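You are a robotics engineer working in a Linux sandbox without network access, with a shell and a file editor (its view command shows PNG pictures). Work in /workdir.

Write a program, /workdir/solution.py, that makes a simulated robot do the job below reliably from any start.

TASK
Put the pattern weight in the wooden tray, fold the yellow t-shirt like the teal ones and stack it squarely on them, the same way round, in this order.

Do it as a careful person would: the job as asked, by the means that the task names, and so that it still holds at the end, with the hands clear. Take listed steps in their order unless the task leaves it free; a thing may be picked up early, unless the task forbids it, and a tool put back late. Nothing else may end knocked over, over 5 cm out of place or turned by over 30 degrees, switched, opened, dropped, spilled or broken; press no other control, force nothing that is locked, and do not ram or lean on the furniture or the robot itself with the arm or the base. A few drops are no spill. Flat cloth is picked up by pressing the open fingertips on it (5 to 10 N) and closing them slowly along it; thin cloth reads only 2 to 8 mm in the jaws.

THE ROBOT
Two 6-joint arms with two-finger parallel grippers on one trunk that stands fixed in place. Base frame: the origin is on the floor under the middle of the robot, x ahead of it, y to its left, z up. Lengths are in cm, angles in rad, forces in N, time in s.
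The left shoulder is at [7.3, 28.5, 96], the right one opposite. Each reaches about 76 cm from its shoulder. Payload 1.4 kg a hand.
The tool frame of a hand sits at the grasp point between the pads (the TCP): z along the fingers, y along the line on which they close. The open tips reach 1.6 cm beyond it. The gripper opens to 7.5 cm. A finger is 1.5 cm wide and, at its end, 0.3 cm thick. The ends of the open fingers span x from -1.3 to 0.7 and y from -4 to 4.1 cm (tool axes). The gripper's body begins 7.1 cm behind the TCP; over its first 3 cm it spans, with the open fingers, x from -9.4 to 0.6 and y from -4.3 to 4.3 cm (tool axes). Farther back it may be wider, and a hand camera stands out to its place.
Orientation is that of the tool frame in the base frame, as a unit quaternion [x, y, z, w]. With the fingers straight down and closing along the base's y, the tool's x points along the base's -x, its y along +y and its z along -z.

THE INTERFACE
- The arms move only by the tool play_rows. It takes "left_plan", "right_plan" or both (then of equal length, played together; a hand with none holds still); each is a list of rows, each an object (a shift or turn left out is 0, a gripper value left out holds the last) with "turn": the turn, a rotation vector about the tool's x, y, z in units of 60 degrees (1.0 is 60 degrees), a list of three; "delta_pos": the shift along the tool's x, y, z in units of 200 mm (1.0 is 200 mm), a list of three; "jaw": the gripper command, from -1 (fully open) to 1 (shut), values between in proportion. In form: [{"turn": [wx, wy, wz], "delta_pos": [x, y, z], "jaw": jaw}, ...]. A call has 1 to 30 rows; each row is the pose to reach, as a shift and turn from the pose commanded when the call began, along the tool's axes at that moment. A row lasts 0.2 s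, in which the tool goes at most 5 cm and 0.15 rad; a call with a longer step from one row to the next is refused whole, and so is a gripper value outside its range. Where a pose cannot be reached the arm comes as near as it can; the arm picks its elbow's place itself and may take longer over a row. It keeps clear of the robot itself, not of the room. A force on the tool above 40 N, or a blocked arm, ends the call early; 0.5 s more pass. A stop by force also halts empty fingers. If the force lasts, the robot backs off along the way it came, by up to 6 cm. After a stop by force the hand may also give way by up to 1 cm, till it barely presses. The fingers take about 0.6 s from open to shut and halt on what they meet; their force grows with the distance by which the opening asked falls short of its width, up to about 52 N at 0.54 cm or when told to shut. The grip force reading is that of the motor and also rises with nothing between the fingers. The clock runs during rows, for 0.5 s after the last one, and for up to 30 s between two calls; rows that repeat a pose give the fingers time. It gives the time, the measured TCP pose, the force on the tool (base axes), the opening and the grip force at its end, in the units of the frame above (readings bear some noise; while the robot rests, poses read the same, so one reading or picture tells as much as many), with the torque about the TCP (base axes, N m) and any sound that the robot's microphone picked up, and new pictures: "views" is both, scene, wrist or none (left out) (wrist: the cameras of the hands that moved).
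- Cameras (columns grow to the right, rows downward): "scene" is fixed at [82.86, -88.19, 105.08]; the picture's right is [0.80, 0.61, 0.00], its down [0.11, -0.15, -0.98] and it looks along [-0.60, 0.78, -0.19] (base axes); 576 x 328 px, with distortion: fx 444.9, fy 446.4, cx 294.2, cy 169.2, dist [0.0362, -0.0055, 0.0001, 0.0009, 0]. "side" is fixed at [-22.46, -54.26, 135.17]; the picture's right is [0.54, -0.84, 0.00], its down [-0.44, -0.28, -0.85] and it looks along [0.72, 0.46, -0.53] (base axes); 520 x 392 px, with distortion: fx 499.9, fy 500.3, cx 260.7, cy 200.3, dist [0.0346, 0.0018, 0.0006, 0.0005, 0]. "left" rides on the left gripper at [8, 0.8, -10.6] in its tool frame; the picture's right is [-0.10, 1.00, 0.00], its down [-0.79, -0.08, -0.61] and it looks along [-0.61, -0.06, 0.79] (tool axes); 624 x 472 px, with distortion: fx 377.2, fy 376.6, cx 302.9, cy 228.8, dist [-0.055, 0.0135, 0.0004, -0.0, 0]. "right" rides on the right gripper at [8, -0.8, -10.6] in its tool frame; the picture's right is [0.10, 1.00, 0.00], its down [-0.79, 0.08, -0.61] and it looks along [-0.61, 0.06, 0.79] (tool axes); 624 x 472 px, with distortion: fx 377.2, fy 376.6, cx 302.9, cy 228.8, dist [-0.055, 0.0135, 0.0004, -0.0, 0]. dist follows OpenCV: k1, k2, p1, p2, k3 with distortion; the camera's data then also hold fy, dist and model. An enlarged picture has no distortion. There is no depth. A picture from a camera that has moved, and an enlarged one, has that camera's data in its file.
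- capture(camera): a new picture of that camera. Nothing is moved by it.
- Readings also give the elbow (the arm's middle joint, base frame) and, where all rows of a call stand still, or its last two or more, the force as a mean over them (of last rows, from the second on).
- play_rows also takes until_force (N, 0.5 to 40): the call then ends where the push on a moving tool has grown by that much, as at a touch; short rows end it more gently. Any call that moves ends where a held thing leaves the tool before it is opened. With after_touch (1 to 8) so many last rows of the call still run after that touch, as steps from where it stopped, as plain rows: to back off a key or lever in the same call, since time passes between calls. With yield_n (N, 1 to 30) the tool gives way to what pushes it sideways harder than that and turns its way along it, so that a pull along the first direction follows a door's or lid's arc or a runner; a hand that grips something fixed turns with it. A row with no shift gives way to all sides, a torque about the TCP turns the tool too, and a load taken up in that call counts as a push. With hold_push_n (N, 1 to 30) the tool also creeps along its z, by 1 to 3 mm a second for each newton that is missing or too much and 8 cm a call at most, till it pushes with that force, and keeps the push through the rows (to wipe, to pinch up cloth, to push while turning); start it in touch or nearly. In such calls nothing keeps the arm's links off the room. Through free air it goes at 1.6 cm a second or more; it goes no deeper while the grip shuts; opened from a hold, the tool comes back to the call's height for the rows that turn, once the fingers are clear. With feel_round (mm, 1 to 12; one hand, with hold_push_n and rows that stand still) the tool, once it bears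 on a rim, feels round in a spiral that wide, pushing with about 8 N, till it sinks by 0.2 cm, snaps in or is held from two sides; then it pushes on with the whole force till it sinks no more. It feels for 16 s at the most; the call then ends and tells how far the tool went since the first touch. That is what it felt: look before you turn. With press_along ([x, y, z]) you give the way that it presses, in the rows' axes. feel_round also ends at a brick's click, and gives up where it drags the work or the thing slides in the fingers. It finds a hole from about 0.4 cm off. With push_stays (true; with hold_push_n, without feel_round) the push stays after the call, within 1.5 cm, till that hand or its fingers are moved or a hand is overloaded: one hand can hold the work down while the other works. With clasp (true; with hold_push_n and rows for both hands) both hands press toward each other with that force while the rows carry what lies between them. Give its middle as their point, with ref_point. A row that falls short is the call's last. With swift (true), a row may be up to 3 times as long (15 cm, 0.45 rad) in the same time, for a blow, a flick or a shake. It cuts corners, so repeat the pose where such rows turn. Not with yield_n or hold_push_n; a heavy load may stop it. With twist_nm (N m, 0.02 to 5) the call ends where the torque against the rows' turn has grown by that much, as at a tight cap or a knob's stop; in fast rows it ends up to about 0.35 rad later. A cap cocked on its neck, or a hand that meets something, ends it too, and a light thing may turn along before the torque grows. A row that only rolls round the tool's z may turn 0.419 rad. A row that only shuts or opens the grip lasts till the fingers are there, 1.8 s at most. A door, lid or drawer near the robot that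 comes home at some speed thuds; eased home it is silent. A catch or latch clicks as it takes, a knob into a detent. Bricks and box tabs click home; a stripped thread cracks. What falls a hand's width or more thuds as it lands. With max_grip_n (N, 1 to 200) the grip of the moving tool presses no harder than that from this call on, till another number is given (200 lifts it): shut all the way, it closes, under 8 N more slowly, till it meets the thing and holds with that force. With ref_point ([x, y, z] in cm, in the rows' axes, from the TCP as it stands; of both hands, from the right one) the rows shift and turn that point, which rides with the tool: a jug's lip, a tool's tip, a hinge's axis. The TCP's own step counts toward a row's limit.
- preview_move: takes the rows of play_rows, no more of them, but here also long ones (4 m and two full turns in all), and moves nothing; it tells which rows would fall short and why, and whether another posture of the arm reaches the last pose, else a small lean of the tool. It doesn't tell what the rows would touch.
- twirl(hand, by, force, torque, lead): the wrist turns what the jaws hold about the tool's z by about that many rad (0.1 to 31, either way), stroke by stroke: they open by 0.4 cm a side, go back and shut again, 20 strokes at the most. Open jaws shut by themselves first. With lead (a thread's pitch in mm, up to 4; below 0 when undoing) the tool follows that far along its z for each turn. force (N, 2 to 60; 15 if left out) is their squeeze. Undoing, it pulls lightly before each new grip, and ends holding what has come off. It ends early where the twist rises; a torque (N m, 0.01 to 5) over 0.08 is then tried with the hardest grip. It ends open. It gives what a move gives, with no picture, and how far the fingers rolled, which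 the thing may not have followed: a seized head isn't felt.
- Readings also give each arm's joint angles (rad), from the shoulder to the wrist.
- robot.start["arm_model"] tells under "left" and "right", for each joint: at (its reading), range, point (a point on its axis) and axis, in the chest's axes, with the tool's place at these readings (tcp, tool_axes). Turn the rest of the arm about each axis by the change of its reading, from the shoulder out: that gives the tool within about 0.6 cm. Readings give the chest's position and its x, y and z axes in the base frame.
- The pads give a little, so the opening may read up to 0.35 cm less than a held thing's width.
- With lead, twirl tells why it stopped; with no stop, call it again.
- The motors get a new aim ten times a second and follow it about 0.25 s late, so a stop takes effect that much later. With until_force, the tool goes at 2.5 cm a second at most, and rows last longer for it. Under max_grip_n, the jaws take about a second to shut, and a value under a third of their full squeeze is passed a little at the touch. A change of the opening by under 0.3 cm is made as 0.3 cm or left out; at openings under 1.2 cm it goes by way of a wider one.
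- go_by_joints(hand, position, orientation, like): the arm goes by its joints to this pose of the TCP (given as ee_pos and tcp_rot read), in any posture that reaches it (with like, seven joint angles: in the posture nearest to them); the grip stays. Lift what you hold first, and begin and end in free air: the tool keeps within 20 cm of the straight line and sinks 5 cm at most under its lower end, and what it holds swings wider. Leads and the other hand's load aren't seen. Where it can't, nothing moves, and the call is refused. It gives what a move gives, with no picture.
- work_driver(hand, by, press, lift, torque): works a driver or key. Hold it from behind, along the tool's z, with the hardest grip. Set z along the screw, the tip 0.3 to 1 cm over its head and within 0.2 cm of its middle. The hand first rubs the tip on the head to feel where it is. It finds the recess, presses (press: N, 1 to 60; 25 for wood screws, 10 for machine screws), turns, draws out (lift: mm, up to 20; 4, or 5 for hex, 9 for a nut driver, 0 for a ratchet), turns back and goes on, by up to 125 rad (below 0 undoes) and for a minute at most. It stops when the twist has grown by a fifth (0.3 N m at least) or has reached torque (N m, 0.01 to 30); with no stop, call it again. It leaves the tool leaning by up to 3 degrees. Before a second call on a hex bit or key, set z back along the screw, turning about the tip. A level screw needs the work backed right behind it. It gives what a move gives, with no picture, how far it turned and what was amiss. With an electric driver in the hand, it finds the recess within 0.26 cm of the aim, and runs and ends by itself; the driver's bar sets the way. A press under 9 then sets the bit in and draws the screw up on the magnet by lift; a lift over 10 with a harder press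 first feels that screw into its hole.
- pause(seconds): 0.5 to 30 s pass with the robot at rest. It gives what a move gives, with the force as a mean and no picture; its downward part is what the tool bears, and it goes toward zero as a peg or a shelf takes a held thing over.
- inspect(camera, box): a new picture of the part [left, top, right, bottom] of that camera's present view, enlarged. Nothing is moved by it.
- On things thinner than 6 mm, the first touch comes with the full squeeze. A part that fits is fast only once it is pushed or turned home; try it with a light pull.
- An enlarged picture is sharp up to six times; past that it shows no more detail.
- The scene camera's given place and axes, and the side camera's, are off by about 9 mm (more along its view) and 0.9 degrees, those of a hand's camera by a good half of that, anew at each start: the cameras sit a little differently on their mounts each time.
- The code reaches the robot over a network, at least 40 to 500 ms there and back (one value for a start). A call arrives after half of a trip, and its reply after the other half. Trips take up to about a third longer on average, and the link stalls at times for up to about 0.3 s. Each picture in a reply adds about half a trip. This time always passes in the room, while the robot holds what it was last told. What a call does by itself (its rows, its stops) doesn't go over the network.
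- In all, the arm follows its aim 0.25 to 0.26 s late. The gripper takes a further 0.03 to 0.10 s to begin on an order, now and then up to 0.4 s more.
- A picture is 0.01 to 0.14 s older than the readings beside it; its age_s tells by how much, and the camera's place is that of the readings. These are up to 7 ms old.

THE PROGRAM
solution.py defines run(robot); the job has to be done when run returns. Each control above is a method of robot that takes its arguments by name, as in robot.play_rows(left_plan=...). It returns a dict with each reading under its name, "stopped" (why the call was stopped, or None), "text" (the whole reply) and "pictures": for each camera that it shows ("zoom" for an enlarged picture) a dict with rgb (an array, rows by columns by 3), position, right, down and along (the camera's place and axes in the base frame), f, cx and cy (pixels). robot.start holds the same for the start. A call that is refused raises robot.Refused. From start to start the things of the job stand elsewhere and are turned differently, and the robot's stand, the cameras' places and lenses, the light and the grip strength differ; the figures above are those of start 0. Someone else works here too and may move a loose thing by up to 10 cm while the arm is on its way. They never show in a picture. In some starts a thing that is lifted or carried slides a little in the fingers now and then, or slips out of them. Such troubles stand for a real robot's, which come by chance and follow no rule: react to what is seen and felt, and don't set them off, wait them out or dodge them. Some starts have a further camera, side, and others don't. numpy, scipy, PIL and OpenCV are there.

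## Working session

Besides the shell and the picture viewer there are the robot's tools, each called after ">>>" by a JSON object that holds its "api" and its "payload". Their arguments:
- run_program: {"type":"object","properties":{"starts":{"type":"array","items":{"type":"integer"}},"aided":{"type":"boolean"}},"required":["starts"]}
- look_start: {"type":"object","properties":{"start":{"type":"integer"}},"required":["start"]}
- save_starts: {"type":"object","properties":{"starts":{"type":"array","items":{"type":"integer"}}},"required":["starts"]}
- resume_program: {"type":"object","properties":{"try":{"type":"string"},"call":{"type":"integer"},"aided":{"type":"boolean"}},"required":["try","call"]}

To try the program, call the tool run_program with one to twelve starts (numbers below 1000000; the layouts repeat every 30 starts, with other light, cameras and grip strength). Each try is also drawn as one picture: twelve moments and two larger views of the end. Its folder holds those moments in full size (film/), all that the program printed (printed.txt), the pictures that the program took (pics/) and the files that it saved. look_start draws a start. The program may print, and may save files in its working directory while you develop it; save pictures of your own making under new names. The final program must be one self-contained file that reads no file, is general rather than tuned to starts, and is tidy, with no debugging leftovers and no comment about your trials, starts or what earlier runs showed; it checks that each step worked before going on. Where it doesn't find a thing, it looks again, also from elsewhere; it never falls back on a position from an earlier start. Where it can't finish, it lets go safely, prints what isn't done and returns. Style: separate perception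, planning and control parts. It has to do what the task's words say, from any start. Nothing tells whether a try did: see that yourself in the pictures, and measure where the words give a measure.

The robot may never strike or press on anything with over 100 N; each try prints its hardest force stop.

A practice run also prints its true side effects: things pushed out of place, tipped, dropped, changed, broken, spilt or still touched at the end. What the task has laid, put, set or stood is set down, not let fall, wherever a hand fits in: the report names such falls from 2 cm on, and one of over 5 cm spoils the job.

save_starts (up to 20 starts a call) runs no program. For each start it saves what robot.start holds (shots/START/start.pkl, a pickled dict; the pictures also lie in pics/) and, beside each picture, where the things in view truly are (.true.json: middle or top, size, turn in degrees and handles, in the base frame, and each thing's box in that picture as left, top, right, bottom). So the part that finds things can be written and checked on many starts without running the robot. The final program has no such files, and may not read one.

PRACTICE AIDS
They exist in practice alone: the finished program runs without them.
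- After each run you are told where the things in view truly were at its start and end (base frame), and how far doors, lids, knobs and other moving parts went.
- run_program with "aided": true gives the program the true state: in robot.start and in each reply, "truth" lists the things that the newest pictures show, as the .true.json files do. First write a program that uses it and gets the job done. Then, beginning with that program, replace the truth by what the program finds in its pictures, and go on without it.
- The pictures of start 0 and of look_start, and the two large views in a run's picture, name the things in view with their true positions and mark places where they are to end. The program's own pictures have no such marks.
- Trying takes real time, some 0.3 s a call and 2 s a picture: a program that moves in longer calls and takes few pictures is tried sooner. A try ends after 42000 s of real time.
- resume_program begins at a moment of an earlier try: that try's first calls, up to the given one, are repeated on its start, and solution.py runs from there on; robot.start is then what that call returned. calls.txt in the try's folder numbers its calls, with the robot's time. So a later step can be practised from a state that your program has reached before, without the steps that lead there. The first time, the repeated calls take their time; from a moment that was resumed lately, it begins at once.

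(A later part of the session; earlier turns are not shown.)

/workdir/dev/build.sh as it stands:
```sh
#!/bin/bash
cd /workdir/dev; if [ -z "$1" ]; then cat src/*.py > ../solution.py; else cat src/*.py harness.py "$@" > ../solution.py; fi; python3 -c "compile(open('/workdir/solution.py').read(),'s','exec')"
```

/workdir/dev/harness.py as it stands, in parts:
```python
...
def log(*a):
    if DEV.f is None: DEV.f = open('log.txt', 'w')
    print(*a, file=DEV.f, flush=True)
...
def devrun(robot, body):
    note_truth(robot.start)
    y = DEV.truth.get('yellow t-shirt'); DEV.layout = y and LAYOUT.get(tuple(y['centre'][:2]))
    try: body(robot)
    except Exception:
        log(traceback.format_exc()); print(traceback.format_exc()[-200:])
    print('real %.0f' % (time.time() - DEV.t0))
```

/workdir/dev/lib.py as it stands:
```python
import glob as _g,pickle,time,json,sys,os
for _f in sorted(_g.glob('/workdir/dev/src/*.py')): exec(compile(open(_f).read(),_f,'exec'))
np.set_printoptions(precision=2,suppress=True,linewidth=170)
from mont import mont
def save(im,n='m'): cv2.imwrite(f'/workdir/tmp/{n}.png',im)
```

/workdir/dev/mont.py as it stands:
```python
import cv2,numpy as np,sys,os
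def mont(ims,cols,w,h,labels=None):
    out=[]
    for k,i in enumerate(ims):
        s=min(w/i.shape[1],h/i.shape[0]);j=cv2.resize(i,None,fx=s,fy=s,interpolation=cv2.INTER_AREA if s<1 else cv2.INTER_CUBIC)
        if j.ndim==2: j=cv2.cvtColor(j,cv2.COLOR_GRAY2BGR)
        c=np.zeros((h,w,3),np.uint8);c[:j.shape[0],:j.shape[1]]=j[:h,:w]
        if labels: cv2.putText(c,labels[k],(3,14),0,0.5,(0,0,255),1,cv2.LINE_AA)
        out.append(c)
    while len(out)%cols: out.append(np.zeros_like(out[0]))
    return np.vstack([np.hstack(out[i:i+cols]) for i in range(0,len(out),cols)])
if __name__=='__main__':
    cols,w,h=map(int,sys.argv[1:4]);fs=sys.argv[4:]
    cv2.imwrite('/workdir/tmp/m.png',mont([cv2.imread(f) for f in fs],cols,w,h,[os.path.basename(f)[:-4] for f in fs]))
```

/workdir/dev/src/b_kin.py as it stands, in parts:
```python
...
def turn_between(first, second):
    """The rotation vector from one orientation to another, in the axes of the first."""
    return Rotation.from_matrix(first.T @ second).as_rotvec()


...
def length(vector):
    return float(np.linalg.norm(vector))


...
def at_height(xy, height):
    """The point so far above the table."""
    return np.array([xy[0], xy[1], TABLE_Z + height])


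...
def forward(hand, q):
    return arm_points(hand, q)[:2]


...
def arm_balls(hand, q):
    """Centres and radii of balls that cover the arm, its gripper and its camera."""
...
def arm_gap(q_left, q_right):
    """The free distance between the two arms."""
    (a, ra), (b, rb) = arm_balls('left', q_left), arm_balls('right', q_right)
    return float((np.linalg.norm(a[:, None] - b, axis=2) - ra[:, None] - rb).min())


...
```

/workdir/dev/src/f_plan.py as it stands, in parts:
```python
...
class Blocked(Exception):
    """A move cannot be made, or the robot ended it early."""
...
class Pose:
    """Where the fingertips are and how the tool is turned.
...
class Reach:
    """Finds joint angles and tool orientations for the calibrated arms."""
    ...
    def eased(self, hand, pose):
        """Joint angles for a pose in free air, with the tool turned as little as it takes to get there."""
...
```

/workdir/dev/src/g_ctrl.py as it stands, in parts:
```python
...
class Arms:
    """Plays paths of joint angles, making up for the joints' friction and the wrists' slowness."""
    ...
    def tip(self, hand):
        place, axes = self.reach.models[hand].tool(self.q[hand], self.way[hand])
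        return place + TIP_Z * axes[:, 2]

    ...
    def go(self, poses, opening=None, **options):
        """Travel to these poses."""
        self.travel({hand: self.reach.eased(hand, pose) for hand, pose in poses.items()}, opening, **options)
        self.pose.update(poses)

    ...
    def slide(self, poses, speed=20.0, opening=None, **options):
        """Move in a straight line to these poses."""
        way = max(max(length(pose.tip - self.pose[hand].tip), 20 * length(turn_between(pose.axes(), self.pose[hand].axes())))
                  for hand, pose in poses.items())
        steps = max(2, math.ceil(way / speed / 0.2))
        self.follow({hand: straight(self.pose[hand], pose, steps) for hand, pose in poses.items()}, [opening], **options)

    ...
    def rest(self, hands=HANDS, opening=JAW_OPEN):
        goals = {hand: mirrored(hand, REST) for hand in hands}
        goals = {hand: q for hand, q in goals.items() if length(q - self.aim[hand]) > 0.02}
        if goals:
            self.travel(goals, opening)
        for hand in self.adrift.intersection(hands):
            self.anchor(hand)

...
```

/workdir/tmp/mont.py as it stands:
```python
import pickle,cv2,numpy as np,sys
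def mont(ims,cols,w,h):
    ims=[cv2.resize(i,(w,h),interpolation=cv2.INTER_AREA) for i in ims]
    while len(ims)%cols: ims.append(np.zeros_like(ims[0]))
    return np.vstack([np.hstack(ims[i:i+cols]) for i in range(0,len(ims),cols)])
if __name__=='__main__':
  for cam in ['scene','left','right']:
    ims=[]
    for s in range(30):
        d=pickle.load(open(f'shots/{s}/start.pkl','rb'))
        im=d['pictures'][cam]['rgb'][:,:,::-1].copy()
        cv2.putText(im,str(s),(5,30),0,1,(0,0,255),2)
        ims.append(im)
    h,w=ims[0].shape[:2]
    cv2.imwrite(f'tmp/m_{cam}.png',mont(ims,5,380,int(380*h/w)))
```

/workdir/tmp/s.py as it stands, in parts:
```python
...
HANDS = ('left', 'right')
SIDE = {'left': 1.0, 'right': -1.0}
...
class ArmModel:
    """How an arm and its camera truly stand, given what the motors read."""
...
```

```bash
cd /workdir; ls tmp | head -100; ls runs/008_start9/pics | grep ch; cat runs/008_start9/log.txt | cut -c1-220 | sed -n 1,200p | tail -80
```

```text
ba11.pkl
ba14.pkl
ba19.pkl
bax11.pkl
bax14.pkl
bax19.pkl
cal_007_start0.pkl
cal_007_start1.pkl
cal_007_start17.pkl
cal_007_start18.pkl
cal_007_start23.pkl
cal_007_start27.pkl
cal_007_start28.pkl
cal_007_start29.pkl
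cal_007_start4.pkl
cal_007_start6.pkl
cal_007_start7.pkl
cal_007_start9.pkl
cov_left.png
cov_right.png
fake
fr.pkl
gmask.npy
log.pkl
log.txt
m.png
m2.png
m_left.png
m_right.png
m_scene.png
mont.py
o.png
s.py
sv_008_start10.pkl
sv_008_start11.pkl
sv_008_start15.pkl
sv_008_start19.pkl
sv_008_start2.pkl
sv_008_start20.pkl
sv_008_start21.pkl
sv_008_start24.pkl
sv_008_start25.pkl
sv_008_start6.pkl
sv_008_start7.pkl
sv_008_start9.pkl
47 t114 +2.0 R106 pick_up/slide/follow |r [31.  -9.3 11. ] e[1.1 0.5 3. ] F[-3 -2  0] w7.49 
48 t117 +2.9 R108 chart/photograph/travel |r [ 31.3 -14.6  29.9] e[0.  0.2 3.3] F[ 0  0 -1] w7.49 
49 t121 +3.7 R111 chart/photograph/travel |r [24.7 -6.6 30.6] e[0.  0.3 3.7] F[2 2 2] w7.49 
50 t123 +2.0 R112 chart/photograph/travel |r [31.1 -9.2 31.4] e[0.3 0.2 4.2] F[3 2 2] w7.49 
51 t125 +2.5 R114 chart/photograph/travel |r [32.  11.9 28.7] e[ 0.  -0.2  3.3] F[-3 -4 -2] w7.49 
52 t127 +2.1 R116 chart/photograph/travel |r [31.5 17.8 36. ] e[-0.3  0.1  4.2] F[ 0 -2  0] w7.49 
53 t130 +3.1 R118 photograph/rest/travel |r [ 27.2 -29.2  27.9] e[0.1 0.2 2.7] F[1 1 3] w7.49 
54 t134 +3.2 R120 chart/photograph/travel |l [39.6 15.5 35.2] e[ 0.3 -0.2 -0.4] F[-2  2 -3] w7.49 
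55 t136 +2.4 R122 pick_up/rest/travel |l [26.4 30.4 25.6] e[-0.3  0.1  0.1] F[1 0 2] w7.49 
56 t137 +1.2 R123 pick_up/go/travel |r [ 29.3 -24.7  14.4] e[ 0.  -0.1  2.4] F[0 0 2] w7.49 
57 t139 +1.6 R124 pick_up/slide/follow |r [ 30.2 -24.6  10.6] e[0.9 0.1 2.6] F[0 0 2] w7.49 
58 t142 +3.1 R126 chart/photograph/travel |r [ 35.5 -29.4  29.6] e[0.1 0.1 2.9] F[-3 -2 -4] w7.49 
59 t144 +2.0 R128 chart/photograph/travel |r [ 37.3 -23.   29.8] e[0.1 0.1 2.9] F[-2 -3 -4] w7.49 
60 t148 +4.3 R131 chart/photograph/travel |r [ 31.4 -14.5  29.6] e[0.1 0.2 2.6] F[2 1 0] w7.49 
61 t151 +2.7 R133 chart/photograph/travel |r [31.8 12.1 29. ] e[-0.2 -0.   3.5] F[-6 -4 -3] w7.49 
62 t153 +2.0 R135 chart/photograph/travel |r [31.5 17.8 35.6] e[-0.2  0.2  3.7] F[-1 -1  0] w7.49 
63 t156 +3.1 R137 photograph/rest/travel |r [ 27.1 -29.2  27.9] e[-0.   0.1  2.7] F[2 2 3] w7.49 
64 t159 +3.1 R139 chart/photograph/travel |l [39.4 15.6 35.1] e[ 0.1 -0.  -0.4] F[-2  3 -4] w7.49 
65 t162 +2.5 R141 pick_up/rest/travel |l [26.5 30.5 25.6] e[-0.2  0.1  0.2] F[2 0 2] w7.49 
66 t163 +1.4 R142 pick_up/go/travel |r [ 29.9 -24.5  14.4] e[0.6 0.1 2.4] F[ 1 -1  3] w7.49 
67 t165 +1.6 R143 pick_up/slide/follow |r [ 30.3 -24.4  10.4] e[1.  0.2 2.4] F[1 1 2] w7.49 
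68 t168 +3.1 R146 chart/photograph/travel |r [ 35.4 -29.4  29.7] e[0.1 0.1 3. ] F[-3 -2 -4] w7.49 
69 t170 +2.0 R147 chart/photograph/travel |r [ 37.4 -23.   29.9] e[0.2 0.1 3. ] F[-2 -3 -3] w7.49 
70 t174 +4.3 R150 chart/photograph/travel |r [ 31.7 -14.5  29.7] e[0.3 0.2 2.8] F[3 2 0] w7.49 
71 t177 +2.7 R153 chart/photograph/travel |r [31.8 12.1 28.6] e[-0.2 -0.   3.2] F[-5 -4 -2] w7.49 
72 t179 +2.0 R155 chart/photograph/travel |r [31.6 17.8 35.7] e[-0.1  0.2  3.9] F[-3 -4 -3] w7.49 
73 t182 +3.1 R157 photograph/rest/travel |r [ 27.1 -29.1  27.9] e[-0.   0.3  2.7] F[2 2 3] w7.49 
74 t185 +3.2 R159 chart/photograph/travel |l [39.4 15.6 35. ] e[ 0.1 -0.  -0.5] F[-1  2 -2] w7.49 
75 t188 +2.4 R161 pick_up/rest/travel |l [26.3 30.5 25.6] e[-0.4  0.1  0.2] F[ 2 -2  2] w7.49 
76 t189 +1.3 R162 pick_up/go/travel |r [ 29.5 -25.   14.4] e[ 0.5 -0.1  2.4] F[ 0 -1  2] w7.49 
77 t190 +1.6 R163 pick_up/slide/follow |r [ 29.9 -24.7  10.5] e[0.9 0.2 2.5] F[2 0 2] w7.49 
78 t192 +1.7 R165 pick_up/slide/follow |r [ 30.5 -24.4   7.2] e[1.1 0.1 2.7] F[ 0 -1  2] w7.49 
79 t194 +1.9 R166 pick_up/slide/follow |r [ 30.6 -24.3   2.8] e[1.3 0.2 2.5] F[ 0 -1  2] w7.49 
80 t195 +1.3 R167 move_on/pick_up/jaws |r [ 30.6 -24.3   2.7] e[1.4 0.2 2.5] F[ 1 -1  2] w0.00 
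81 t197 +1.6 R168 pick_up/let_go/jaws |r [ 30.7 -24.3   2.7] e[1.4 0.3 2.5] F[0 0 2] w7.46 
82 t198 +1.3 R169 shift/slide/follow |r [ 31.2 -24.2  15.3] e[2.  0.4 3.1] F[ 0 -1 -1] w7.46 
83 t201 +2.9 R172 chart/photograph/travel |r [ 35.5 -29.3  29.4] e[0.2 0.1 2.8] F[-3 -3 -3] w7.46 
84 t203 +2.0 R174 chart/photograph/travel |r [ 37.3 -23.1  29.9] e[0.1 0.1 3. ] F[-2 -2 -3] w7.46 
85 t207 +4.2 R177 chart/photograph/travel |r [ 31.6 -14.5  29.7] e[0.2 0.2 2.8] F[ 0  0 -1] w7.46 
86 t210 +2.8 R179 chart/photograph/travel |r [31.7 11.9 28.9] e[-0.2 -0.2  3.5] F[-6 -5 -3] w7.46 
87 t212 +2.0 R181 chart/photograph/travel |r [31.4 17.8 36. ] e[-0.3  0.2  4.2] F[-3 -3 -2] w7.46 
88 t215 +3.0 R183 photograph/rest/travel |r [ 27.  -29.2  27.9] e[-0.1  0.2  2.7] F[2 1 3] w7.46 
89 t218 +3.2 R186 chart/photograph/travel |l [39.5 15.6 35.3] e[ 0.2 -0.  -0.2] F[-2  2 -3] w7.49 
90 t221 +2.5 R187 pick_up/rest/travel |l [26.3 30.5 25.6] e[-0.4  0.2  0.2] F[1 0 3] w7.49 
91 t222 +1.3 R188 pick_up/go/travel |r [ 29.3 -24.9  14.4] e[ 0.3 -0.1  2.4] F[ 0 -1  1] w7.46 
92 t224 +1.6 R190 pick_up/slide/follow |r [ 30.  -24.9  10.5] e[ 1.  -0.1  2.5] F[0 0 3] w7.46 
93 t225 +1.7 R191 pick_up/slide/follow |r [ 30.6 -24.4   6.9] e[1.2 0.1 2.4] F[0 0 2] w7.46 
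94 t227 +1.8 R192 pick_up/slide/follow |r [ 30.4 -24.5   2.8] e[1.2 0.1 2.5] F[0 0 2] w7.46 
95 t229 +1.6 R193 move_on/pick_up/jaws |r [ 30.7 -24.4   2.8] e[1.5 0.1 2.6] F[1 0 2] w0.00 
96 t230 +1.4 R194 pick_up/let_go/jaws |r [ 30.7 -24.5   2.8] e[1.5 0.1 2.5] F[0 1 3] w7.49 
97 t231 +1.2 R195 shift/slide/follow |r [ 31.4 -24.3  15.5] e[2.2 0.3 3.3] F[ 0 -2 -1] w7.49 
98 t234 +2.8 R197 chart/photograph/travel |r [ 35.4 -29.2  29.6] e[0.1 0.2 2.9] F[-4 -2 -3] w7.49 
99 t236 +2.1 R199 chart/photograph/travel |r [ 37.3 -23.   30. ] e[0.1 0.1 3.1] F[-2 -2 -3] w7.49 
100 t240 +4.2 R202 chart/photograph/travel |r [ 31.6 -14.4  29.6] e[0.2 0.2 2.7] F[2 0 1] w7.49 
101 t243 +2.8 R204 chart/photograph/travel |r [32.  12.1 28.9] e[0.1 0.  3.5] F[-6 -4 -3] w7.49 
102 t245 +2.1 R206 chart/photograph/travel |r [31.4 17.9 35.3] e[-0.3  0.3  3.5] F[-4 -5 -4] w7.49 
103 t248 +3.0 R208 photograph/rest/travel |r [ 27.  -28.9  27.9] e[-0.1  0.4  2.7] F[1 1 2] w7.49 
104 t252 +3.2 R211 chart/photograph/travel |l [39.4 15.6 35.2] e[ 0.1 -0.1 -0.4] F[-2  4 -3] w7.49 
105 t254 +2.5 R212 pick_up/rest/travel |l [26.4 30.6 25.6] e[-0.3  0.2  0.2] F[ 1 -1  2] w7.49 
106 t255 +1.2 R213 pick_up/go/travel |r [ 29.5 -24.8  14.4] e[0.3 0.  2.4] F[ 0 -1  1] w7.49 
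107 t257 +1.6 R214 pick_up/slide/follow |r [ 30.3 -24.7  10.5] e[1.1 0.1 2.5] F[1 0 2] w7.49 
108 t260 +3.1 R217 chart/photograph/travel |r [ 35.3 -29.3  29.6] e[-0.   0.1  2.9] F[-4 -2 -3] w7.49 
109 t262 +2.0 R218 chart/photograph/travel |r [ 37.3 -23.1  29.9] e[ 0.1 -0.   3. ] F[-2 -2 -3] w7.49 
110 t264 +2.5 R220 photograph/rest/travel |r [ 27.2 -29.2  27.8] e[0.1 0.2 2.6] F[2 1 3] w7.49 
111 t268 +3.6 R222 chart/photograph/travel |l [ 18.6 -11.8  30.3] e[ 0.1 -0.1 -0.2] F[-2  4 -4] w7.49 
112 t273 +4.7 R226 chart/photograph/travel |l [39.3 15.5 35.7] e[-0.1 -0.1  0.2] F[ 1 -4  2] w7.49 
113 t275 +2.4 R227 photograph/rest/travel |l [26.5 30.4 25.5] e[-0.2  0.   0.1] F[3 0 2] w7.49 
114 t279 +3.6 R230 chart/photograph/travel |r [32.3 12.1 28.8] e[0.4 0.  3.4] F[-6 -4 -3] w7.49 
115 t281 +2.1 R231 chart/photograph/travel |r [31.5 18.  35.7] e[-0.2  0.4  3.9] F[-2 -2  0] w7.49 
Traceback (most recent call last):
  File "solution.py", line 1297, in devrun
    try: body(robot)
         ~~~~^^^^^^^
  File "solution.py", line 1389, in body
    b = Bench(robot); b.survey(); WeightStep(b).run()
                                  ~~~~~~~~~~~~~~~~~^^
  File "solution.py", line 1151, in run
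    raise Unfinished('the pattern weight is not in the tray')
<run_path>.Unfinished: the pattern weight is not in the tray
```

```bash
cd /workdir; ls runs/008_start7 runs/008_start10 | head -50; cd dev; python3 mont.py 6 300 300 $(for k in 7 10 19 21; do ls ../runs/008_start$k/pics/ch*.png ../runs/008_start$k/ch*.png 2>/dev/null | tail -6; done)
```

```text
runs/008_start10:
calls.txt
film
film.png
log.txt
pics
printed.txt
solution.py
survey.pkl

runs/008_start7:
calls.txt
film
film.png
log.txt
pics
printed.txt
solution.py
survey.pkl
```

View /workdir/tmp/m.png

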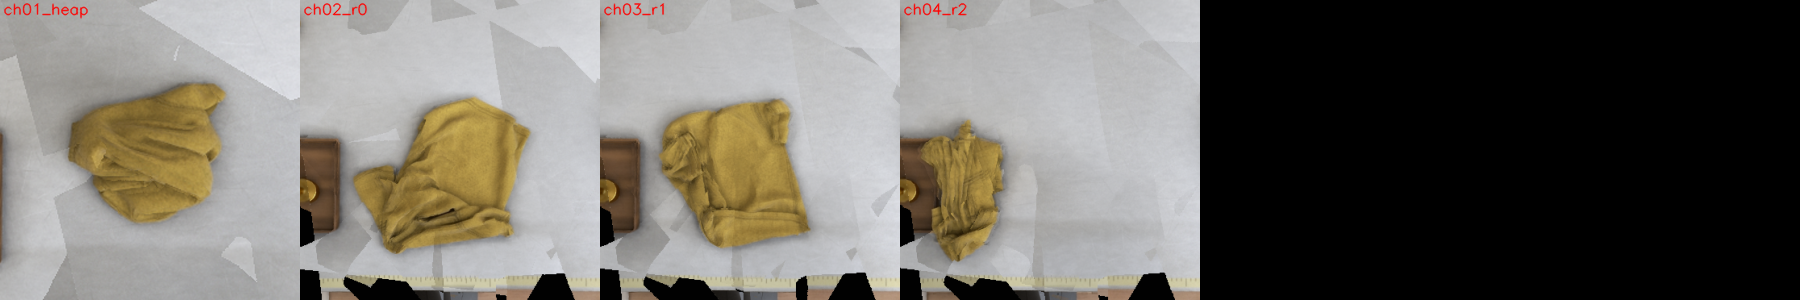

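```bash
cd /workdir; find runs -name 'ch*.png' | sort | head -70; cd dev; python3 mont.py 8 230 230 $(find ../runs -name 'ch*_r*.png' | sort | head -48)
```

```text
runs/008_start11/ch01_heap.png
runs/008_start11/ch02_r0.png
runs/008_start11/ch03_r1.png
runs/008_start11/ch04_r2.png
runs/008_start11/ch05_r3.png
runs/008_start15/ch01_heap.png
runs/008_start15/ch02_r0.png
runs/008_start15/ch03_r1.png
runs/008_start19/ch01_heap.png
runs/008_start19/ch02_r0.png
runs/008_start19/ch03_r1.png
runs/008_start19/ch04_r2.png
runs/008_start2/ch01_heap.png
runs/008_start2/ch02_r0.png
runs/008_start2/ch03_r1.png
runs/008_start2/ch04_r2.png
runs/008_start2/ch05_r3.png
runs/008_start20/ch01_heap.png
runs/008_start20/ch02_r0.png
runs/008_start20/ch03_r1.png
runs/008_start20/ch04_r2.png
runs/008_start24/ch01_heap.png
runs/008_start24/ch02_r0.png
runs/008_start24/ch03_r1.png
runs/008_start24/ch04_r2.png
runs/008_start24/ch05_r3.png
runs/008_start25/ch01_heap.png
runs/008_start25/ch02_r0.png
runs/008_start25/ch03_r1.png
runs/008_start25/ch04_r2.png
runs/008_start6/ch01_heap.png
runs/008_start6/ch02_r0.png
runs/008_start6/ch03_r1.png
runs/008_start6/ch04_r2.png
runs/008_start6/ch05_r3.png
```

View /workdir/tmp/m.png

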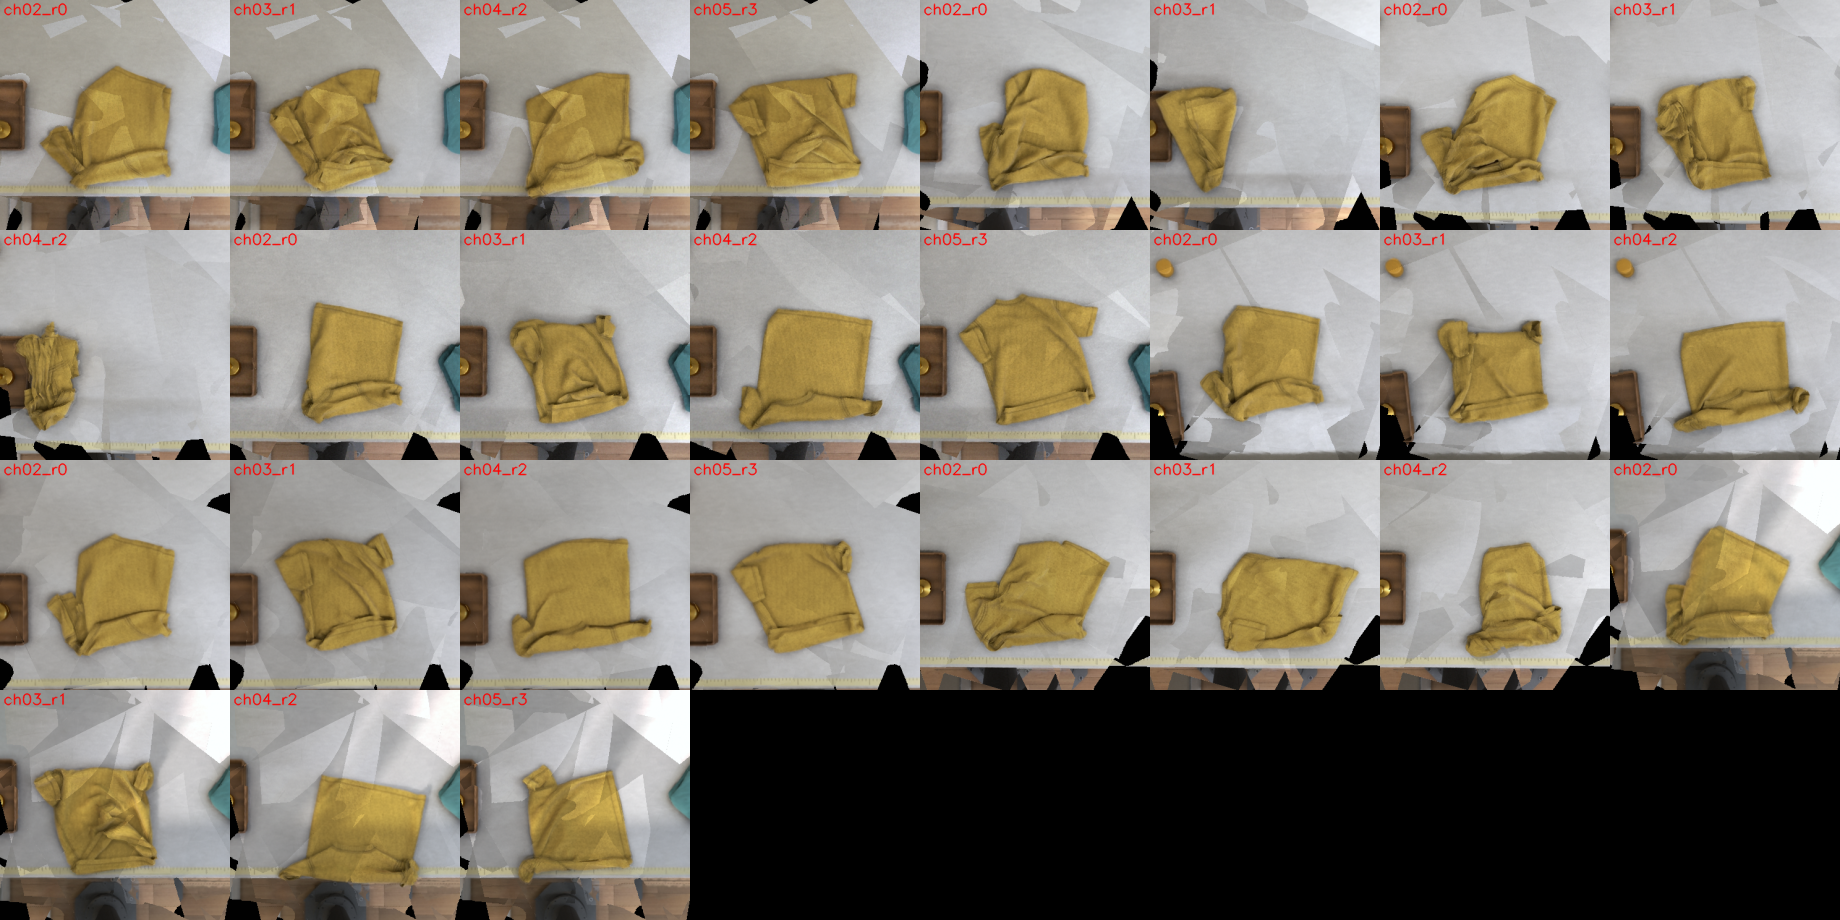

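```bash
cd /workdir/dev; cat x3.py; cat > x5.py <<'EOF'
LEAST_GAP = -20
def body(robot):
    arms = Arms(robot); arms.rest(); R = arms.reach
    for (x, tilt, splay, lean) in [(50, 0.2, 0, 0), (50, 0.2, 0.3, 0), (50, 0.2, -0.3, 0), (50, 0.2, 0, 0.2), (50, 0.2, 0.3, 0.2), (33, 0.0, 0, 0), (33, 0.0, 0.3, 0), (33, 0.0, 0, 0.2), (33, 0.0, -0.3, 0), (58, 0.5, 0.3, 0), (58, 0.5, 0, 0), (45, 0.1, 0.7, 0)]:
        def pose(h, d): return Pose(at_height((x, SIDE[h] * d / 2), 14), -SIDE[h] * splay, tilt, -SIDE[h] * lean)
        try:
            arms.go({h: pose(h, 32) for h in HANDS}, 3.5, settle=1)
            ds = np.arange(22, 3, -1.0); plans = {}
            for h in HANDS:
                place, axes = arms.sent[h]
                plans[h + '_plan'] = []
                for d in ds:
                    p, A = forward(h, R.eased(h, pose(h, d)))
                    plans[h + '_plan'].append({'delta_pos': ((p - place) @ axes / 20).tolist(), 'turn': (turn_between(axes, A) / (math.pi / 3)).tolist()})
            r = robot.preview_move(**plans)
            log((x, tilt, splay, lean), 'model', [round(arm_gap(*(R.eased(h, pose(h, d)) for h in HANDS)), 1) for d in ds[::2]]); log(r['text'][:900])
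        except Exception as e: log((x, tilt, splay, lean), repr(e))
def run(robot): devrun(robot, body)
EOF
./build.sh x5.py; python3 -c "
from lib import *
p=Pose(np.array([0,0,0.]),0,0,-0.2); print(p.axes()[:,2])"
```

```text
def body(robot):
    arms = Arms(robot)
    for h in HANDS: arms.anchor(h)
    arms.rest(); arms.travel({'left': mirrored('left', (-10, -40, 100, 80, 0, 0))})
    h = 'right'; place, axes = arms.sent[h]; out = []
    for y, tilt, yo, z in itertools.product((-50, -30, -15, 0, 15), (-0.3, 0, 0.3, 0.7, 1.2), (0, 1.3, -1.3), (0, 6, 14, 30, 42)):
        if yo and tilt > 0.1: continue
        poses = []
        for x in np.arange(44, 14.5, -1.0):
            tip = at_height((x, y), z); p = Pose(tip, Reach.outward(h, tip) + yo, tilt)
            q = arms.reach.joints(h, p)
            if joint_margin(q) > 0.02: poses.append((x, q))
            elif poses: break
        if not poses: continue
        plan = [{'delta_pos': ((forward(h, q)[0] - place) @ axes / 20).tolist(), 'turn': (turn_between(axes, forward(h, q)[1]) / (math.pi / 3)).tolist()} for x, q in poses]
        try: t = robot.preview_move(right_plan=plan)['text']
        except Exception as e: t = 'EXC ' + str(e)
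        out.append(((y, tilt, yo, z), poses, t))
    pickle.dump(out, open('probe.pkl', 'wb')); print(len(out)); print(out[0][2][:600]); print(out[60][2][:600])
def run(robot): devrun(robot, body)
[ 0.    0.2  -0.98]
```

>>> {"api": "run_program", "payload": {"starts": [9], "aided": true}}

```text
start 9: the program ran to its end; ended at 22 s after 27 calls; force stops 0; side effects: none; picture: runs/012_start9/film.png
truly, at the start (base frame, cm): pattern weight middle [27.4, -25.1, 75.8], turned -168.0 degrees; wooden tray top [35.0, 17.5, 74.5], turned 90.0 degrees; yellow t-shirt middle [35.4, -7.8, 76.4], its own corners (two of the hem, then the upper outer ends) [[33.6, -5.6, 74.2], [29.3, -1.2, 74.3], [31.4, -0.3, 74.4], [41.1, -12.2, 74.1]], the middle of its top edge [35.8, 4.2, 74.2], 26% lying open; wooden tray middle [35.0, 17.5, 75.1], turned -90.0 degrees; folded teal t-shirt middle [40.6, -59.6, 77.0], turned -64.0 degrees; folded teal t-shirt middle [40.8, -58.7, 75.0], turned -67.0 degrees
truly, at the end (base frame, cm): pattern weight middle [27.4, -25.1, 75.8], turned -168.0 degrees; wooden tray top [35.0, 17.5, 74.5], turned 90.0 degrees; yellow t-shirt middle [35.4, -7.8, 76.4], its own corners (two of the hem, then the upper outer ends) [[33.6, -5.6, 74.2], [29.3, -1.2, 74.3], [31.4, -0.3, 74.4], [41.1, -12.2, 74.1]], the middle of its top edge [35.8, 4.2, 74.2], 26% lying open; wooden tray middle [35.0, 17.5, 75.1], turned -90.0 degrees; beeswax middle [69.0, 22.0, 75.1], turned 90.0 degrees
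real 13
```

```bash
cd /workdir; grep -v '^[0-9]* t' runs/012_start9/log.txt | cut -c1-420
```

```text
(50, 0.2, 0, 0) model [5.0, 3.0, 1.0, -1.0, -3.0, -5.0, -6.9, -5.4, -7.2, -7.0]
every row is in reach
(50, 0.2, 0.3, 0) model [4.0, 2.0, 0.0, -2.0, -4.0, -6.0, -6.0, -5.9, -6.9, -6.9]
every row is in reach
(50, 0.2, -0.3, 0) model [6.9, 4.9, 2.9, 0.9, -1.1, -3.1, -5.5, -6.2, -6.1, -6.7]
left hand would fall short: row 10 (row 10: the arm would meet the other arm; short by 0.4 cm and 0.0 rad; another posture of the arm reaches the last pose)
(50, 0.2, 0, 0.2) model [1.4, -0.6, -2.6, -4.5, -6.5, -5.5, -6.2, -7.3, -9.0, -9.6]
every row is in reach
(50, 0.2, 0.3, 0.2) model [0.4, -1.6, -3.6, -5.6, -6.7, -5.3, -6.3, -6.7, -8.7, -9.9]
every row is in reach
(33, 0.0, 0, 0) model [5.0, 3.0, 1.0, -1.0, -3.0, -5.0, -7.0, -5.3, -7.1, -7.1]
right hand would fall short: row 8 (row 8: the arm would meet the other arm; short by 0.6 cm and 0.0 rad; another posture of the arm reaches the last pose)
(33, 0.0, 0.3, 0) model [2.8, 0.8, -1.2, -3.2, -5.2, -6.8, -5.3, -6.6, -6.6, -8.6]
every row is in reach
(33, 0.0, 0, 0.2) model [1.4, -0.6, -2.6, -4.6, -6.6, -6.5, -8.6, -9.4, -8.2, -9.8]
left hand would fall short: row 1, 2, 3 (row 1: the arm would meet the other arm; short by 0.8 cm and 0.0 rad; no clear posture reaches the last pose from here; it does with the tool turned by [-0.262, 0.0, 0.0] rad about the base axes)
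right hand would fall short: row 2 (row 2: the arm would meet the other arm; short by 0.5 cm and 0.0 rad; no clear posture reaches the last pose from here; it does with the tool turned by [0.262, 0.0, 0.0] rad about the base axes)
(33, 0.0, -0.3, 0) model [8.0, 6.0, 4.0, 2.0, 0.0, -2.0, -4.0, -6.0, -6.0, -5.9]
every row is in reach
(58, 0.5, 0.3, 0) model [5.9, 3.9, 1.9, -0.1, -2.1, -4.1, -6.1, -5.9, -6.3, -7.2]
every row is in reach
(58, 0.5, 0, 0) model [5.0, 3.0, 1.0, -1.0, -3.0, -5.0, -7.0, -5.3, -7.1, -7.2]
every row is in reach
(45, 0.1, 0.7, 0) model [2.9, 0.9, -1.1, -3.1, -5.1, -6.9, -4.9, -6.3, -8.3, -9.7]
right hand would fall short: row 6 (row 6: the arm would meet the other arm; short by 0.5 cm and 0.0 rad; another posture of the arm reaches the last pose)
```

```bash
cd /workdir/dev; cat > x5.py <<'EOF'
LEAST_GAP = -20
def body(robot):
    arms = Arms(robot); arms.rest(); R = arms.reach
    for (x, tilt, splay, lean) in [(50, 0.2, 0, 0), (50, 0.2, 0.3, 0), (50, 0.2, -0.3, 0), (50, 0.2, 0, 0.2), (50, 0.2, 0.3, 0.2), (33, 0.0, 0, 0), (33, 0.0, 0.3, 0), (33, 0.0, 0, 0.2), (33, 0.0, -0.3, 0), (58, 0.5, 0.3, 0), (58, 0.5, 0, 0), (45, 0.1, 0.7, 0), (45, 0.1, 1.4, 0), (45, 0.1, -1.0, 0)]:
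        def pose(h, d): return Pose(at_height((x, SIDE[h] * d / 2), 14), -SIDE[h] * splay, tilt, SIDE[h] * lean)
        try:
            arms.rest(); arms.go({h: pose(h, 28) for h in HANDS}, 3.5, settle=1)
            for d in np.arange(22, 3, -1.0):
                arms.slide({h: pose(h, d) for h in HANDS})
                if length(arms.tip('left') - arms.tip('right')) > d + 2: raise Blocked('lags')
            log('RES', (x, tilt, splay, lean), 'none')
        except Blocked as e:
            log('RES', (x, tilt, splay, lean), d, 'meas %.1f' % length(arms.tip('left') - arms.tip('right')), 'model %.1f' % arm_gap(*(R.eased(h, pose(h, d)) for h in HANDS)), e)
            try: arms.slide({h: pose(h, 28) for h in HANDS})
            except Blocked: pass
def run(robot): devrun(robot, body)
EOF
./build.sh x5.py
```

```text
(no output)
```

>>> {"api": "run_program", "payload": {"starts": [9], "aided": true}}

```text
start 9: the program ran to its end; ended at 229 s after 204 calls; force stops 0; side effects: none; picture: runs/013_start9/film.png
truly, at the start (base frame, cm): pattern weight middle [27.4, -25.1, 75.8], turned -168.0 degrees; wooden tray top [35.0, 17.5, 74.5], turned 90.0 degrees; yellow t-shirt middle [35.4, -7.8, 76.4], its own corners (two of the hem, then the upper outer ends) [[33.6, -5.6, 74.2], [29.3, -1.2, 74.3], [31.4, -0.3, 74.4], [41.1, -12.2, 74.1]], the middle of its top edge [35.8, 4.2, 74.2], 26% lying open; wooden tray middle [35.0, 17.5, 75.1], turned -90.0 degrees; folded teal t-shirt middle [40.6, -59.6, 77.0], turned -64.0 degrees; folded teal t-shirt middle [40.8, -58.7, 75.0], turned -67.0 degrees
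truly, at the end (base frame, cm): pattern weight middle [27.4, -25.1, 75.8], turned -168.0 degrees; wooden tray top [35.0, 17.5, 74.5], turned 90.0 degrees; yellow t-shirt middle [35.4, -7.8, 76.4], its own corners (two of the hem, then the upper outer ends) [[33.6, -5.6, 74.2], [29.3, -1.2, 74.3], [31.4, -0.3, 74.4], [41.1, -12.2, 74.1]], the middle of its top edge [35.8, 4.2, 74.2], 26% lying open; wooden tray middle [35.0, 17.5, 75.1], turned -90.0 degrees; beeswax middle [69.0, 22.0, 75.1], turned 90.0 degrees
real 137
```

```bash
cd /workdir; grep -E 'RES|anchor|Error' runs/013_start9/log.txt | cut -c1-220 | head -40; grep -m2 'out of reach' runs/013_start9/log.txt | cut -c1-500
```

```text
2 t3 +0.8 R2 body/rest/anchor |l [24.7 30.  24.8] e[-0.2 -0.  -0.1] F[1 0 1] w7.49 |r [ 25.  -29.8  25. ] e[0.1 0.2 0.2] F[2 2 3] w7.49 g43 
3 t3 +0.8 R2 body/rest/anchor |l [24.7 30.  24.8] e[-0.2 -0.  -0.1] F[ 1 -1  0] w7.49 |r [ 24.9 -29.9  24.9] e[-0.   0.1  0.1] F[1 1 2] w7.49 g43 
RES (50, 0.2, 0, 0) 14.0 meas 15.2 model -3.0 stopped in row 2 (left hand): the arm was blocked (arm near the other arm); the commanded pose is now the measured one
16 t19 +0.8 R11 body/rest/anchor |l [24.6 30.1 25. ] e[-0.3  0.1  0.1] F[2 1 2] w7.49 |r [ 24.9 -29.8  25. ] e[-0.   0.2  0.1] F[2 1 2] w7.49 g43 
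17 t19 +0.8 R11 body/rest/anchor |l [24.6 30.1 25. ] e[-0.3  0.1  0.1] F[1 1 3] w7.49 |r [ 24.8 -29.9  24.9] e[-0.1  0.1  0.1] F[2 0 2] w7.49 g43 
RES (50, 0.2, 0.3, 0) 14.0 meas 15.3 model -4.0 stopped in row 2 (left hand): the arm was blocked (arm near the other arm); the commanded pose is now the measured one
30 t34 +0.8 R19 body/rest/anchor |l [24.6 30.  24.9] e[-0.3  0.   0. ] F[2 0 2] w7.49 |r [ 24.6 -29.8  24.9] e[-0.3  0.2  0. ] F[2 2 1] w7.49 g43 
31 t35 +0.8 R20 body/rest/anchor |l [24.6 30.  24.9] e[-0.3  0.   0. ] F[2 0 2] w7.49 |r [ 24.6 -30.   24.9] e[-0.3  0.   0. ] F[1 0 2] w7.49 g43 
RES (50, 0.2, -0.3, 0) 13.0 meas 14.4 model -2.1 stopped in row 2 (left hand): the arm was blocked (arm near the other arm); the commanded pose is now the measured one
45 t52 +0.8 R29 body/rest/anchor |l [24.6 29.9 24.9] e[-0.3 -0.1  0.1] F[ 2 -1  2] w7.49 |r [ 24.7 -29.8  24.8] e[-0.2  0.2 -0. ] F[2 1 1] w7.49 g43 
46 t53 +0.8 R29 body/rest/anchor |l [24.6 29.9 24.9] e[-0.3 -0.1  0.1] F[ 2 -1  2] w7.49 |r [ 24.7 -29.9  24.8] e[-0.2  0.1 -0. ] F[1 2 1] w7.49 g43 
RES (50, 0.2, 0, 0.2) 6.0 meas 7.4 model -7.0 stopped in row 2 (left hand): the arm was blocked (arm near the other arm); the commanded pose is now the measured one
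67 t76 +0.8 R42 body/rest/anchor |l [24.7 30.1 24.9] e[-0.2  0.1  0.1] F[2 0 2] w7.49 |r [ 24.8 -29.9  25. ] e[-0.1  0.1  0.1] F[2 0 2] w7.49 g43 
68 t77 +0.8 R42 body/rest/anchor |l [24.7 30.1 24.9] e[-0.2  0.1  0. ] F[1 0 2] w7.49 |r [ 24.8 -30.   24.9] e[-0.1  0.   0.1] F[2 2 2] w7.49 g43 
RES (50, 0.2, 0.3, 0.2) 8.0 meas 10.4 model -6.0 lags
RES (33, 0.0, 0, 0) 15.0 meas 16.7 model -2.0 stopped in row 2 (left hand): the arm was blocked (forearm on the other arm); the commanded pose is now the measured one
98 t110 +0.8 R63 body/rest/anchor |l [24.6 29.9 24.9] e[-0.3 -0.1  0.1] F[ 1 -1  2] w7.49 |r [ 24.7 -29.9  25.1] e[-0.2  0.1  0.3] F[2 0 2] w7.49 g43 
99 t111 +0.8 R64 body/rest/anchor |l [24.6 29.9 24.9] e[-0.3 -0.1  0.1] F[ 1 -1  2] w7.49 |r [ 24.7 -29.9  25. ] e[-0.3  0.1  0.2] F[2 0 2] w7.49 g43 
RES (33, 0.0, 0.3, 0) 18.0 meas 19.2 model -1.2 stopped in row 2 (left hand): the arm was blocked (arm near the other arm); the commanded pose is now the measured one
108 t121 +0.8 R70 body/rest/anchor |l [24.5 30.2 24.8] e[-0.4  0.2 -0. ] F[ 0 -1  1] w7.49 |r [ 25.  -29.9  24.9] e[0.1 0.1 0.1] F[3 1 2] w7.49 g43 
109 t122 +0.8 R70 body/rest/anchor |l [24.5 30.2 24.8] e[-0.4  0.2 -0. ] F[ 1 -1  0] w7.49 |r [ 24.9 -30.   24.9] e[-0. -0.  0.] F[2 0 2] w7.49 g43 
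RES (33, 0.0, 0, 0.2) 8.0 meas 9.4 model -5.0 stopped in row 2 (left hand): the arm was blocked (arm near the other arm); the commanded pose is now the measured one
128 t143 +0.8 R83 body/rest/anchor |l [24.8 29.9 24.9] e[-0.1 -0.1  0. ] F[ 2 -1  2] w7.49 |r [ 24.8 -29.9  24.7] e[-0.1  0.1 -0.1] F[2 1 2] w7.49 g43 
129 t143 +0.8 R83 body/rest/anchor |l [24.7 29.9 24.9] e[-0.2 -0.1  0.1] F[ 2 -1  2] w7.49 |r [ 24.7 -29.9  24.7] e[-0.2  0.1 -0.1] F[1 1 0] w7.49 g43 
RES (33, 0.0, -0.3, 0) 13.0 meas 14.4 model -1.0 stopped in row 2 (left hand): the arm was blocked (arm near the other arm); the commanded pose is now the measured one
143 t158 +0.8 R92 body/rest/anchor |l [24.8 29.9 24.9] e[-0.1 -0.1  0.1] F[ 1 -1  2] w7.49 |r [ 24.8 -29.8  25. ] e[-0.1  0.2  0.1] F[3 1 2] w7.49 g43 
144 t159 +0.8 R92 body/rest/anchor |l [24.8 29.9 24.9] e[-0.1 -0.1  0.1] F[ 1 -2  2] w7.49 |r [ 24.8 -29.8  25. ] e[-0.1  0.2  0.1] F[3 2 3] w7.49 g43 
RES (58, 0.5, 0.3, 0) 10.0 meas 12.0 model -6.1 stopped in row 2 (left hand): the arm was blocked (hand on the other arm); the commanded pose is now the measured one
161 t179 +0.8 R104 body/rest/anchor |l [24.7 30.  24.9] e[-0.2  0.   0. ] F[ 1 -2  2] w7.49 |r [ 24.7 -30.   24.8] e[-0.2  0.  -0. ] F[2 2 2] w7.49 g43 
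162 t180 +0.8 R105 body/rest/anchor |l [24.7 30.  24.9] e[-0.2 -0.   0. ] F[ 3 -2  2] w7.49 |r [ 24.7 -30.   24.9] e[-0.2  0.   0. ] F[1 0 2] w7.49 g43 
RES (58, 0.5, 0, 0) 13.0 meas 14.2 model -4.0 stopped in row 2 (left hand): the arm was blocked (arm near the other arm); the commanded pose is now the measured one
176 t196 +0.8 R116 body/rest/anchor |l [24.7 29.9 24.8] e[-0.2 -0.1 -0. ] F[ 2 -1  2] w7.49 |r [ 24.8 -30.   25. ] e[-0.1  0.   0.1] F[2 1 2] w7.49 g43 
177 t197 +0.8 R116 body/rest/anchor |l [24.7 30.  24.8] e[-0.2 -0.  -0. ] F[ 2 -3  1] w7.49 |r [ 24.8 -30.   25. ] e[-0.1  0.   0.1] F[3 0 1] w7.49 g43 
RES (45, 0.1, 0.7, 0) 17.0 meas 18.9 model -2.1 stopped in row 2 (left hand): the arm was blocked (hand on the other arm); the commanded pose is now the measured one
187 t209 +0.8 R124 body/rest/anchor |l [24.7 30.  24.9] e[-0.2  0.   0. ] F[2 0 2] w7.49 |r [ 24.8 -29.9  25. ] e[-0.1  0.1  0.2] F[ 1 -1  2] w7.49 g43 
188 t210 +0.8 R124 body/rest/anchor |l [24.7 30.  24.9] e[-0.2 -0.   0. ] F[2 0 1] w7.49 |r [ 24.7 -30.   24.9] e[-0.2 -0.   0.1] F[2 1 2] w7.49 g43 
RES (45, 0.1, 1.4, 0) 19.0 meas 20.7 model 2.5 stopped in row 2 (left hand): the arm was blocked (arm near the other arm); the commanded pose is now the measured one
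196 t220 +0.8 R131 body/rest/anchor |l [24.5 29.9 24.8] e[-0.4 -0.1 -0.1] F[ 1 -1  2] w7.49 |r [ 24.7 -29.7  24.9] e[-0.2  0.3  0. ] F[3 1 2] w7.49 g43 
197 t221 +0.8 R131 body/rest/anchor |l [24.5 29.9 24.8] e[-0.4 -0.1 -0.1] F[2 0 1] w7.49 |r [ 24.7 -29.9  24.9] e[-0.2  0.1  0. ] F[2 0 1] w7.49 g43 
RES (45, 0.1, -1.0, 0) 18.0 meas 20.4 model -3.5 lags
```

```bash
cd /workdir/dev; cat > t6.py <<'EOF'
from lib import *
R=Reach({h:ArmModel(h) for h in HANDS})
D=[((50,.2,0,0),15.2),((50,.2,.3,0),15.3),((50,.2,-.3,0),14.4),((50,.2,0,.2),7.4),((50,.2,.3,.2),10.4),((33,0,0,0),16.7),((33,0,.3,0),19.2),((33,0,0,.2),9.4),((33,0,-.3,0),14.4),((58,.5,.3,0),12.0),((58,.5,0,0),14.2),((45,.1,.7,0),18.9),((45,.1,1.4,0),20.7),((45,.1,-1,0),20.4)]
np.set_printoptions(precision=1,suppress=True,linewidth=200)
for (x,t,s,l),d in D:
    q={h:R.eased(h,Pose(at_height((x,SIDE[h]*d/2),14),-SIDE[h]*s,t,SIDE[h]*l)) for h in HANDS}
    a,b=(arm_balls(h,q[h])[0] for h in HANDS)
    print((x,t,s,l),np.minimum(a[8:,1],99)-np.maximum(b[8:,1],-99), round(arm_gap(q['left'],q['right']),1))
EOF
python3 t6.py
```

```text
(50, 0.2, 0, 0) [20.9 16.4 15.2 15.2 15.2 15.2 15.2 15.2 15.2 15.2] -1.8
(50, 0.2, 0.3, 0) [20.7 16.2 14.9 15.5 15.1 14.  13.9 13.9 18.1 21.4] -2.7
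(50, 0.2, -0.3, 0) [20.3 15.8 14.8 14.2 14.6 15.7 15.8 15.8 11.6  8.3] -0.7
(50, 0.2, 0, 0.2) [21.  16.4 14.6  8.2  9.6 11.6 11.2 11.2 12.8 12.4] -5.6
(50, 0.2, 0.3, 0.2) [22.6 18.3 16.9 11.4 12.3 13.1 12.6 12.6 18.3 21.3] -3.6
(33, 0, 0, 0) [22.3 16.7 16.7 16.7 16.7 16.7 16.7 16.7 16.7 16.7] -0.3
(33, 0, 0.3, 0) [22.2 16.6 16.6 19.2 18.3 16.6 16.6 16.6 20.4 23.9] 0.0
(33, 0, 0, 0.2) [23.1 17.6 16.6 10.2 11.6 13.6 13.2 13.2 14.8 14.4] -3.6
(33, 0, -0.3, 0) [22.6 17.  17.  14.4 15.3 17.  17.  17.  13.2  9.7] 0.4
(58, 0.5, 0.3, 0) [22.2 17.9 14.9 12.6 12.8 12.7 12.4 12.4 16.9 19.7] -4.1
(58, 0.5, 0, 0) [21.4 17.1 14.2 14.2 14.2 14.2 14.2 14.2 14.2 14.2] -2.8
(45, 0.1, 0.7, 0) [21.1 16.3 15.6 19.2 17.7 14.6 14.5 14.5 23.2 30.8] -0.2
(45, 0.1, 1.4, 0) [21.  16.1 15.7 21.1 18.9 14.2 14.  14.  27.3 38.9] 4.2
(45, 0.1, -1, 0) [28.8 24.8 24.7 20.  22.  26.  26.2 26.2 14.8  4.9] -1.1
```

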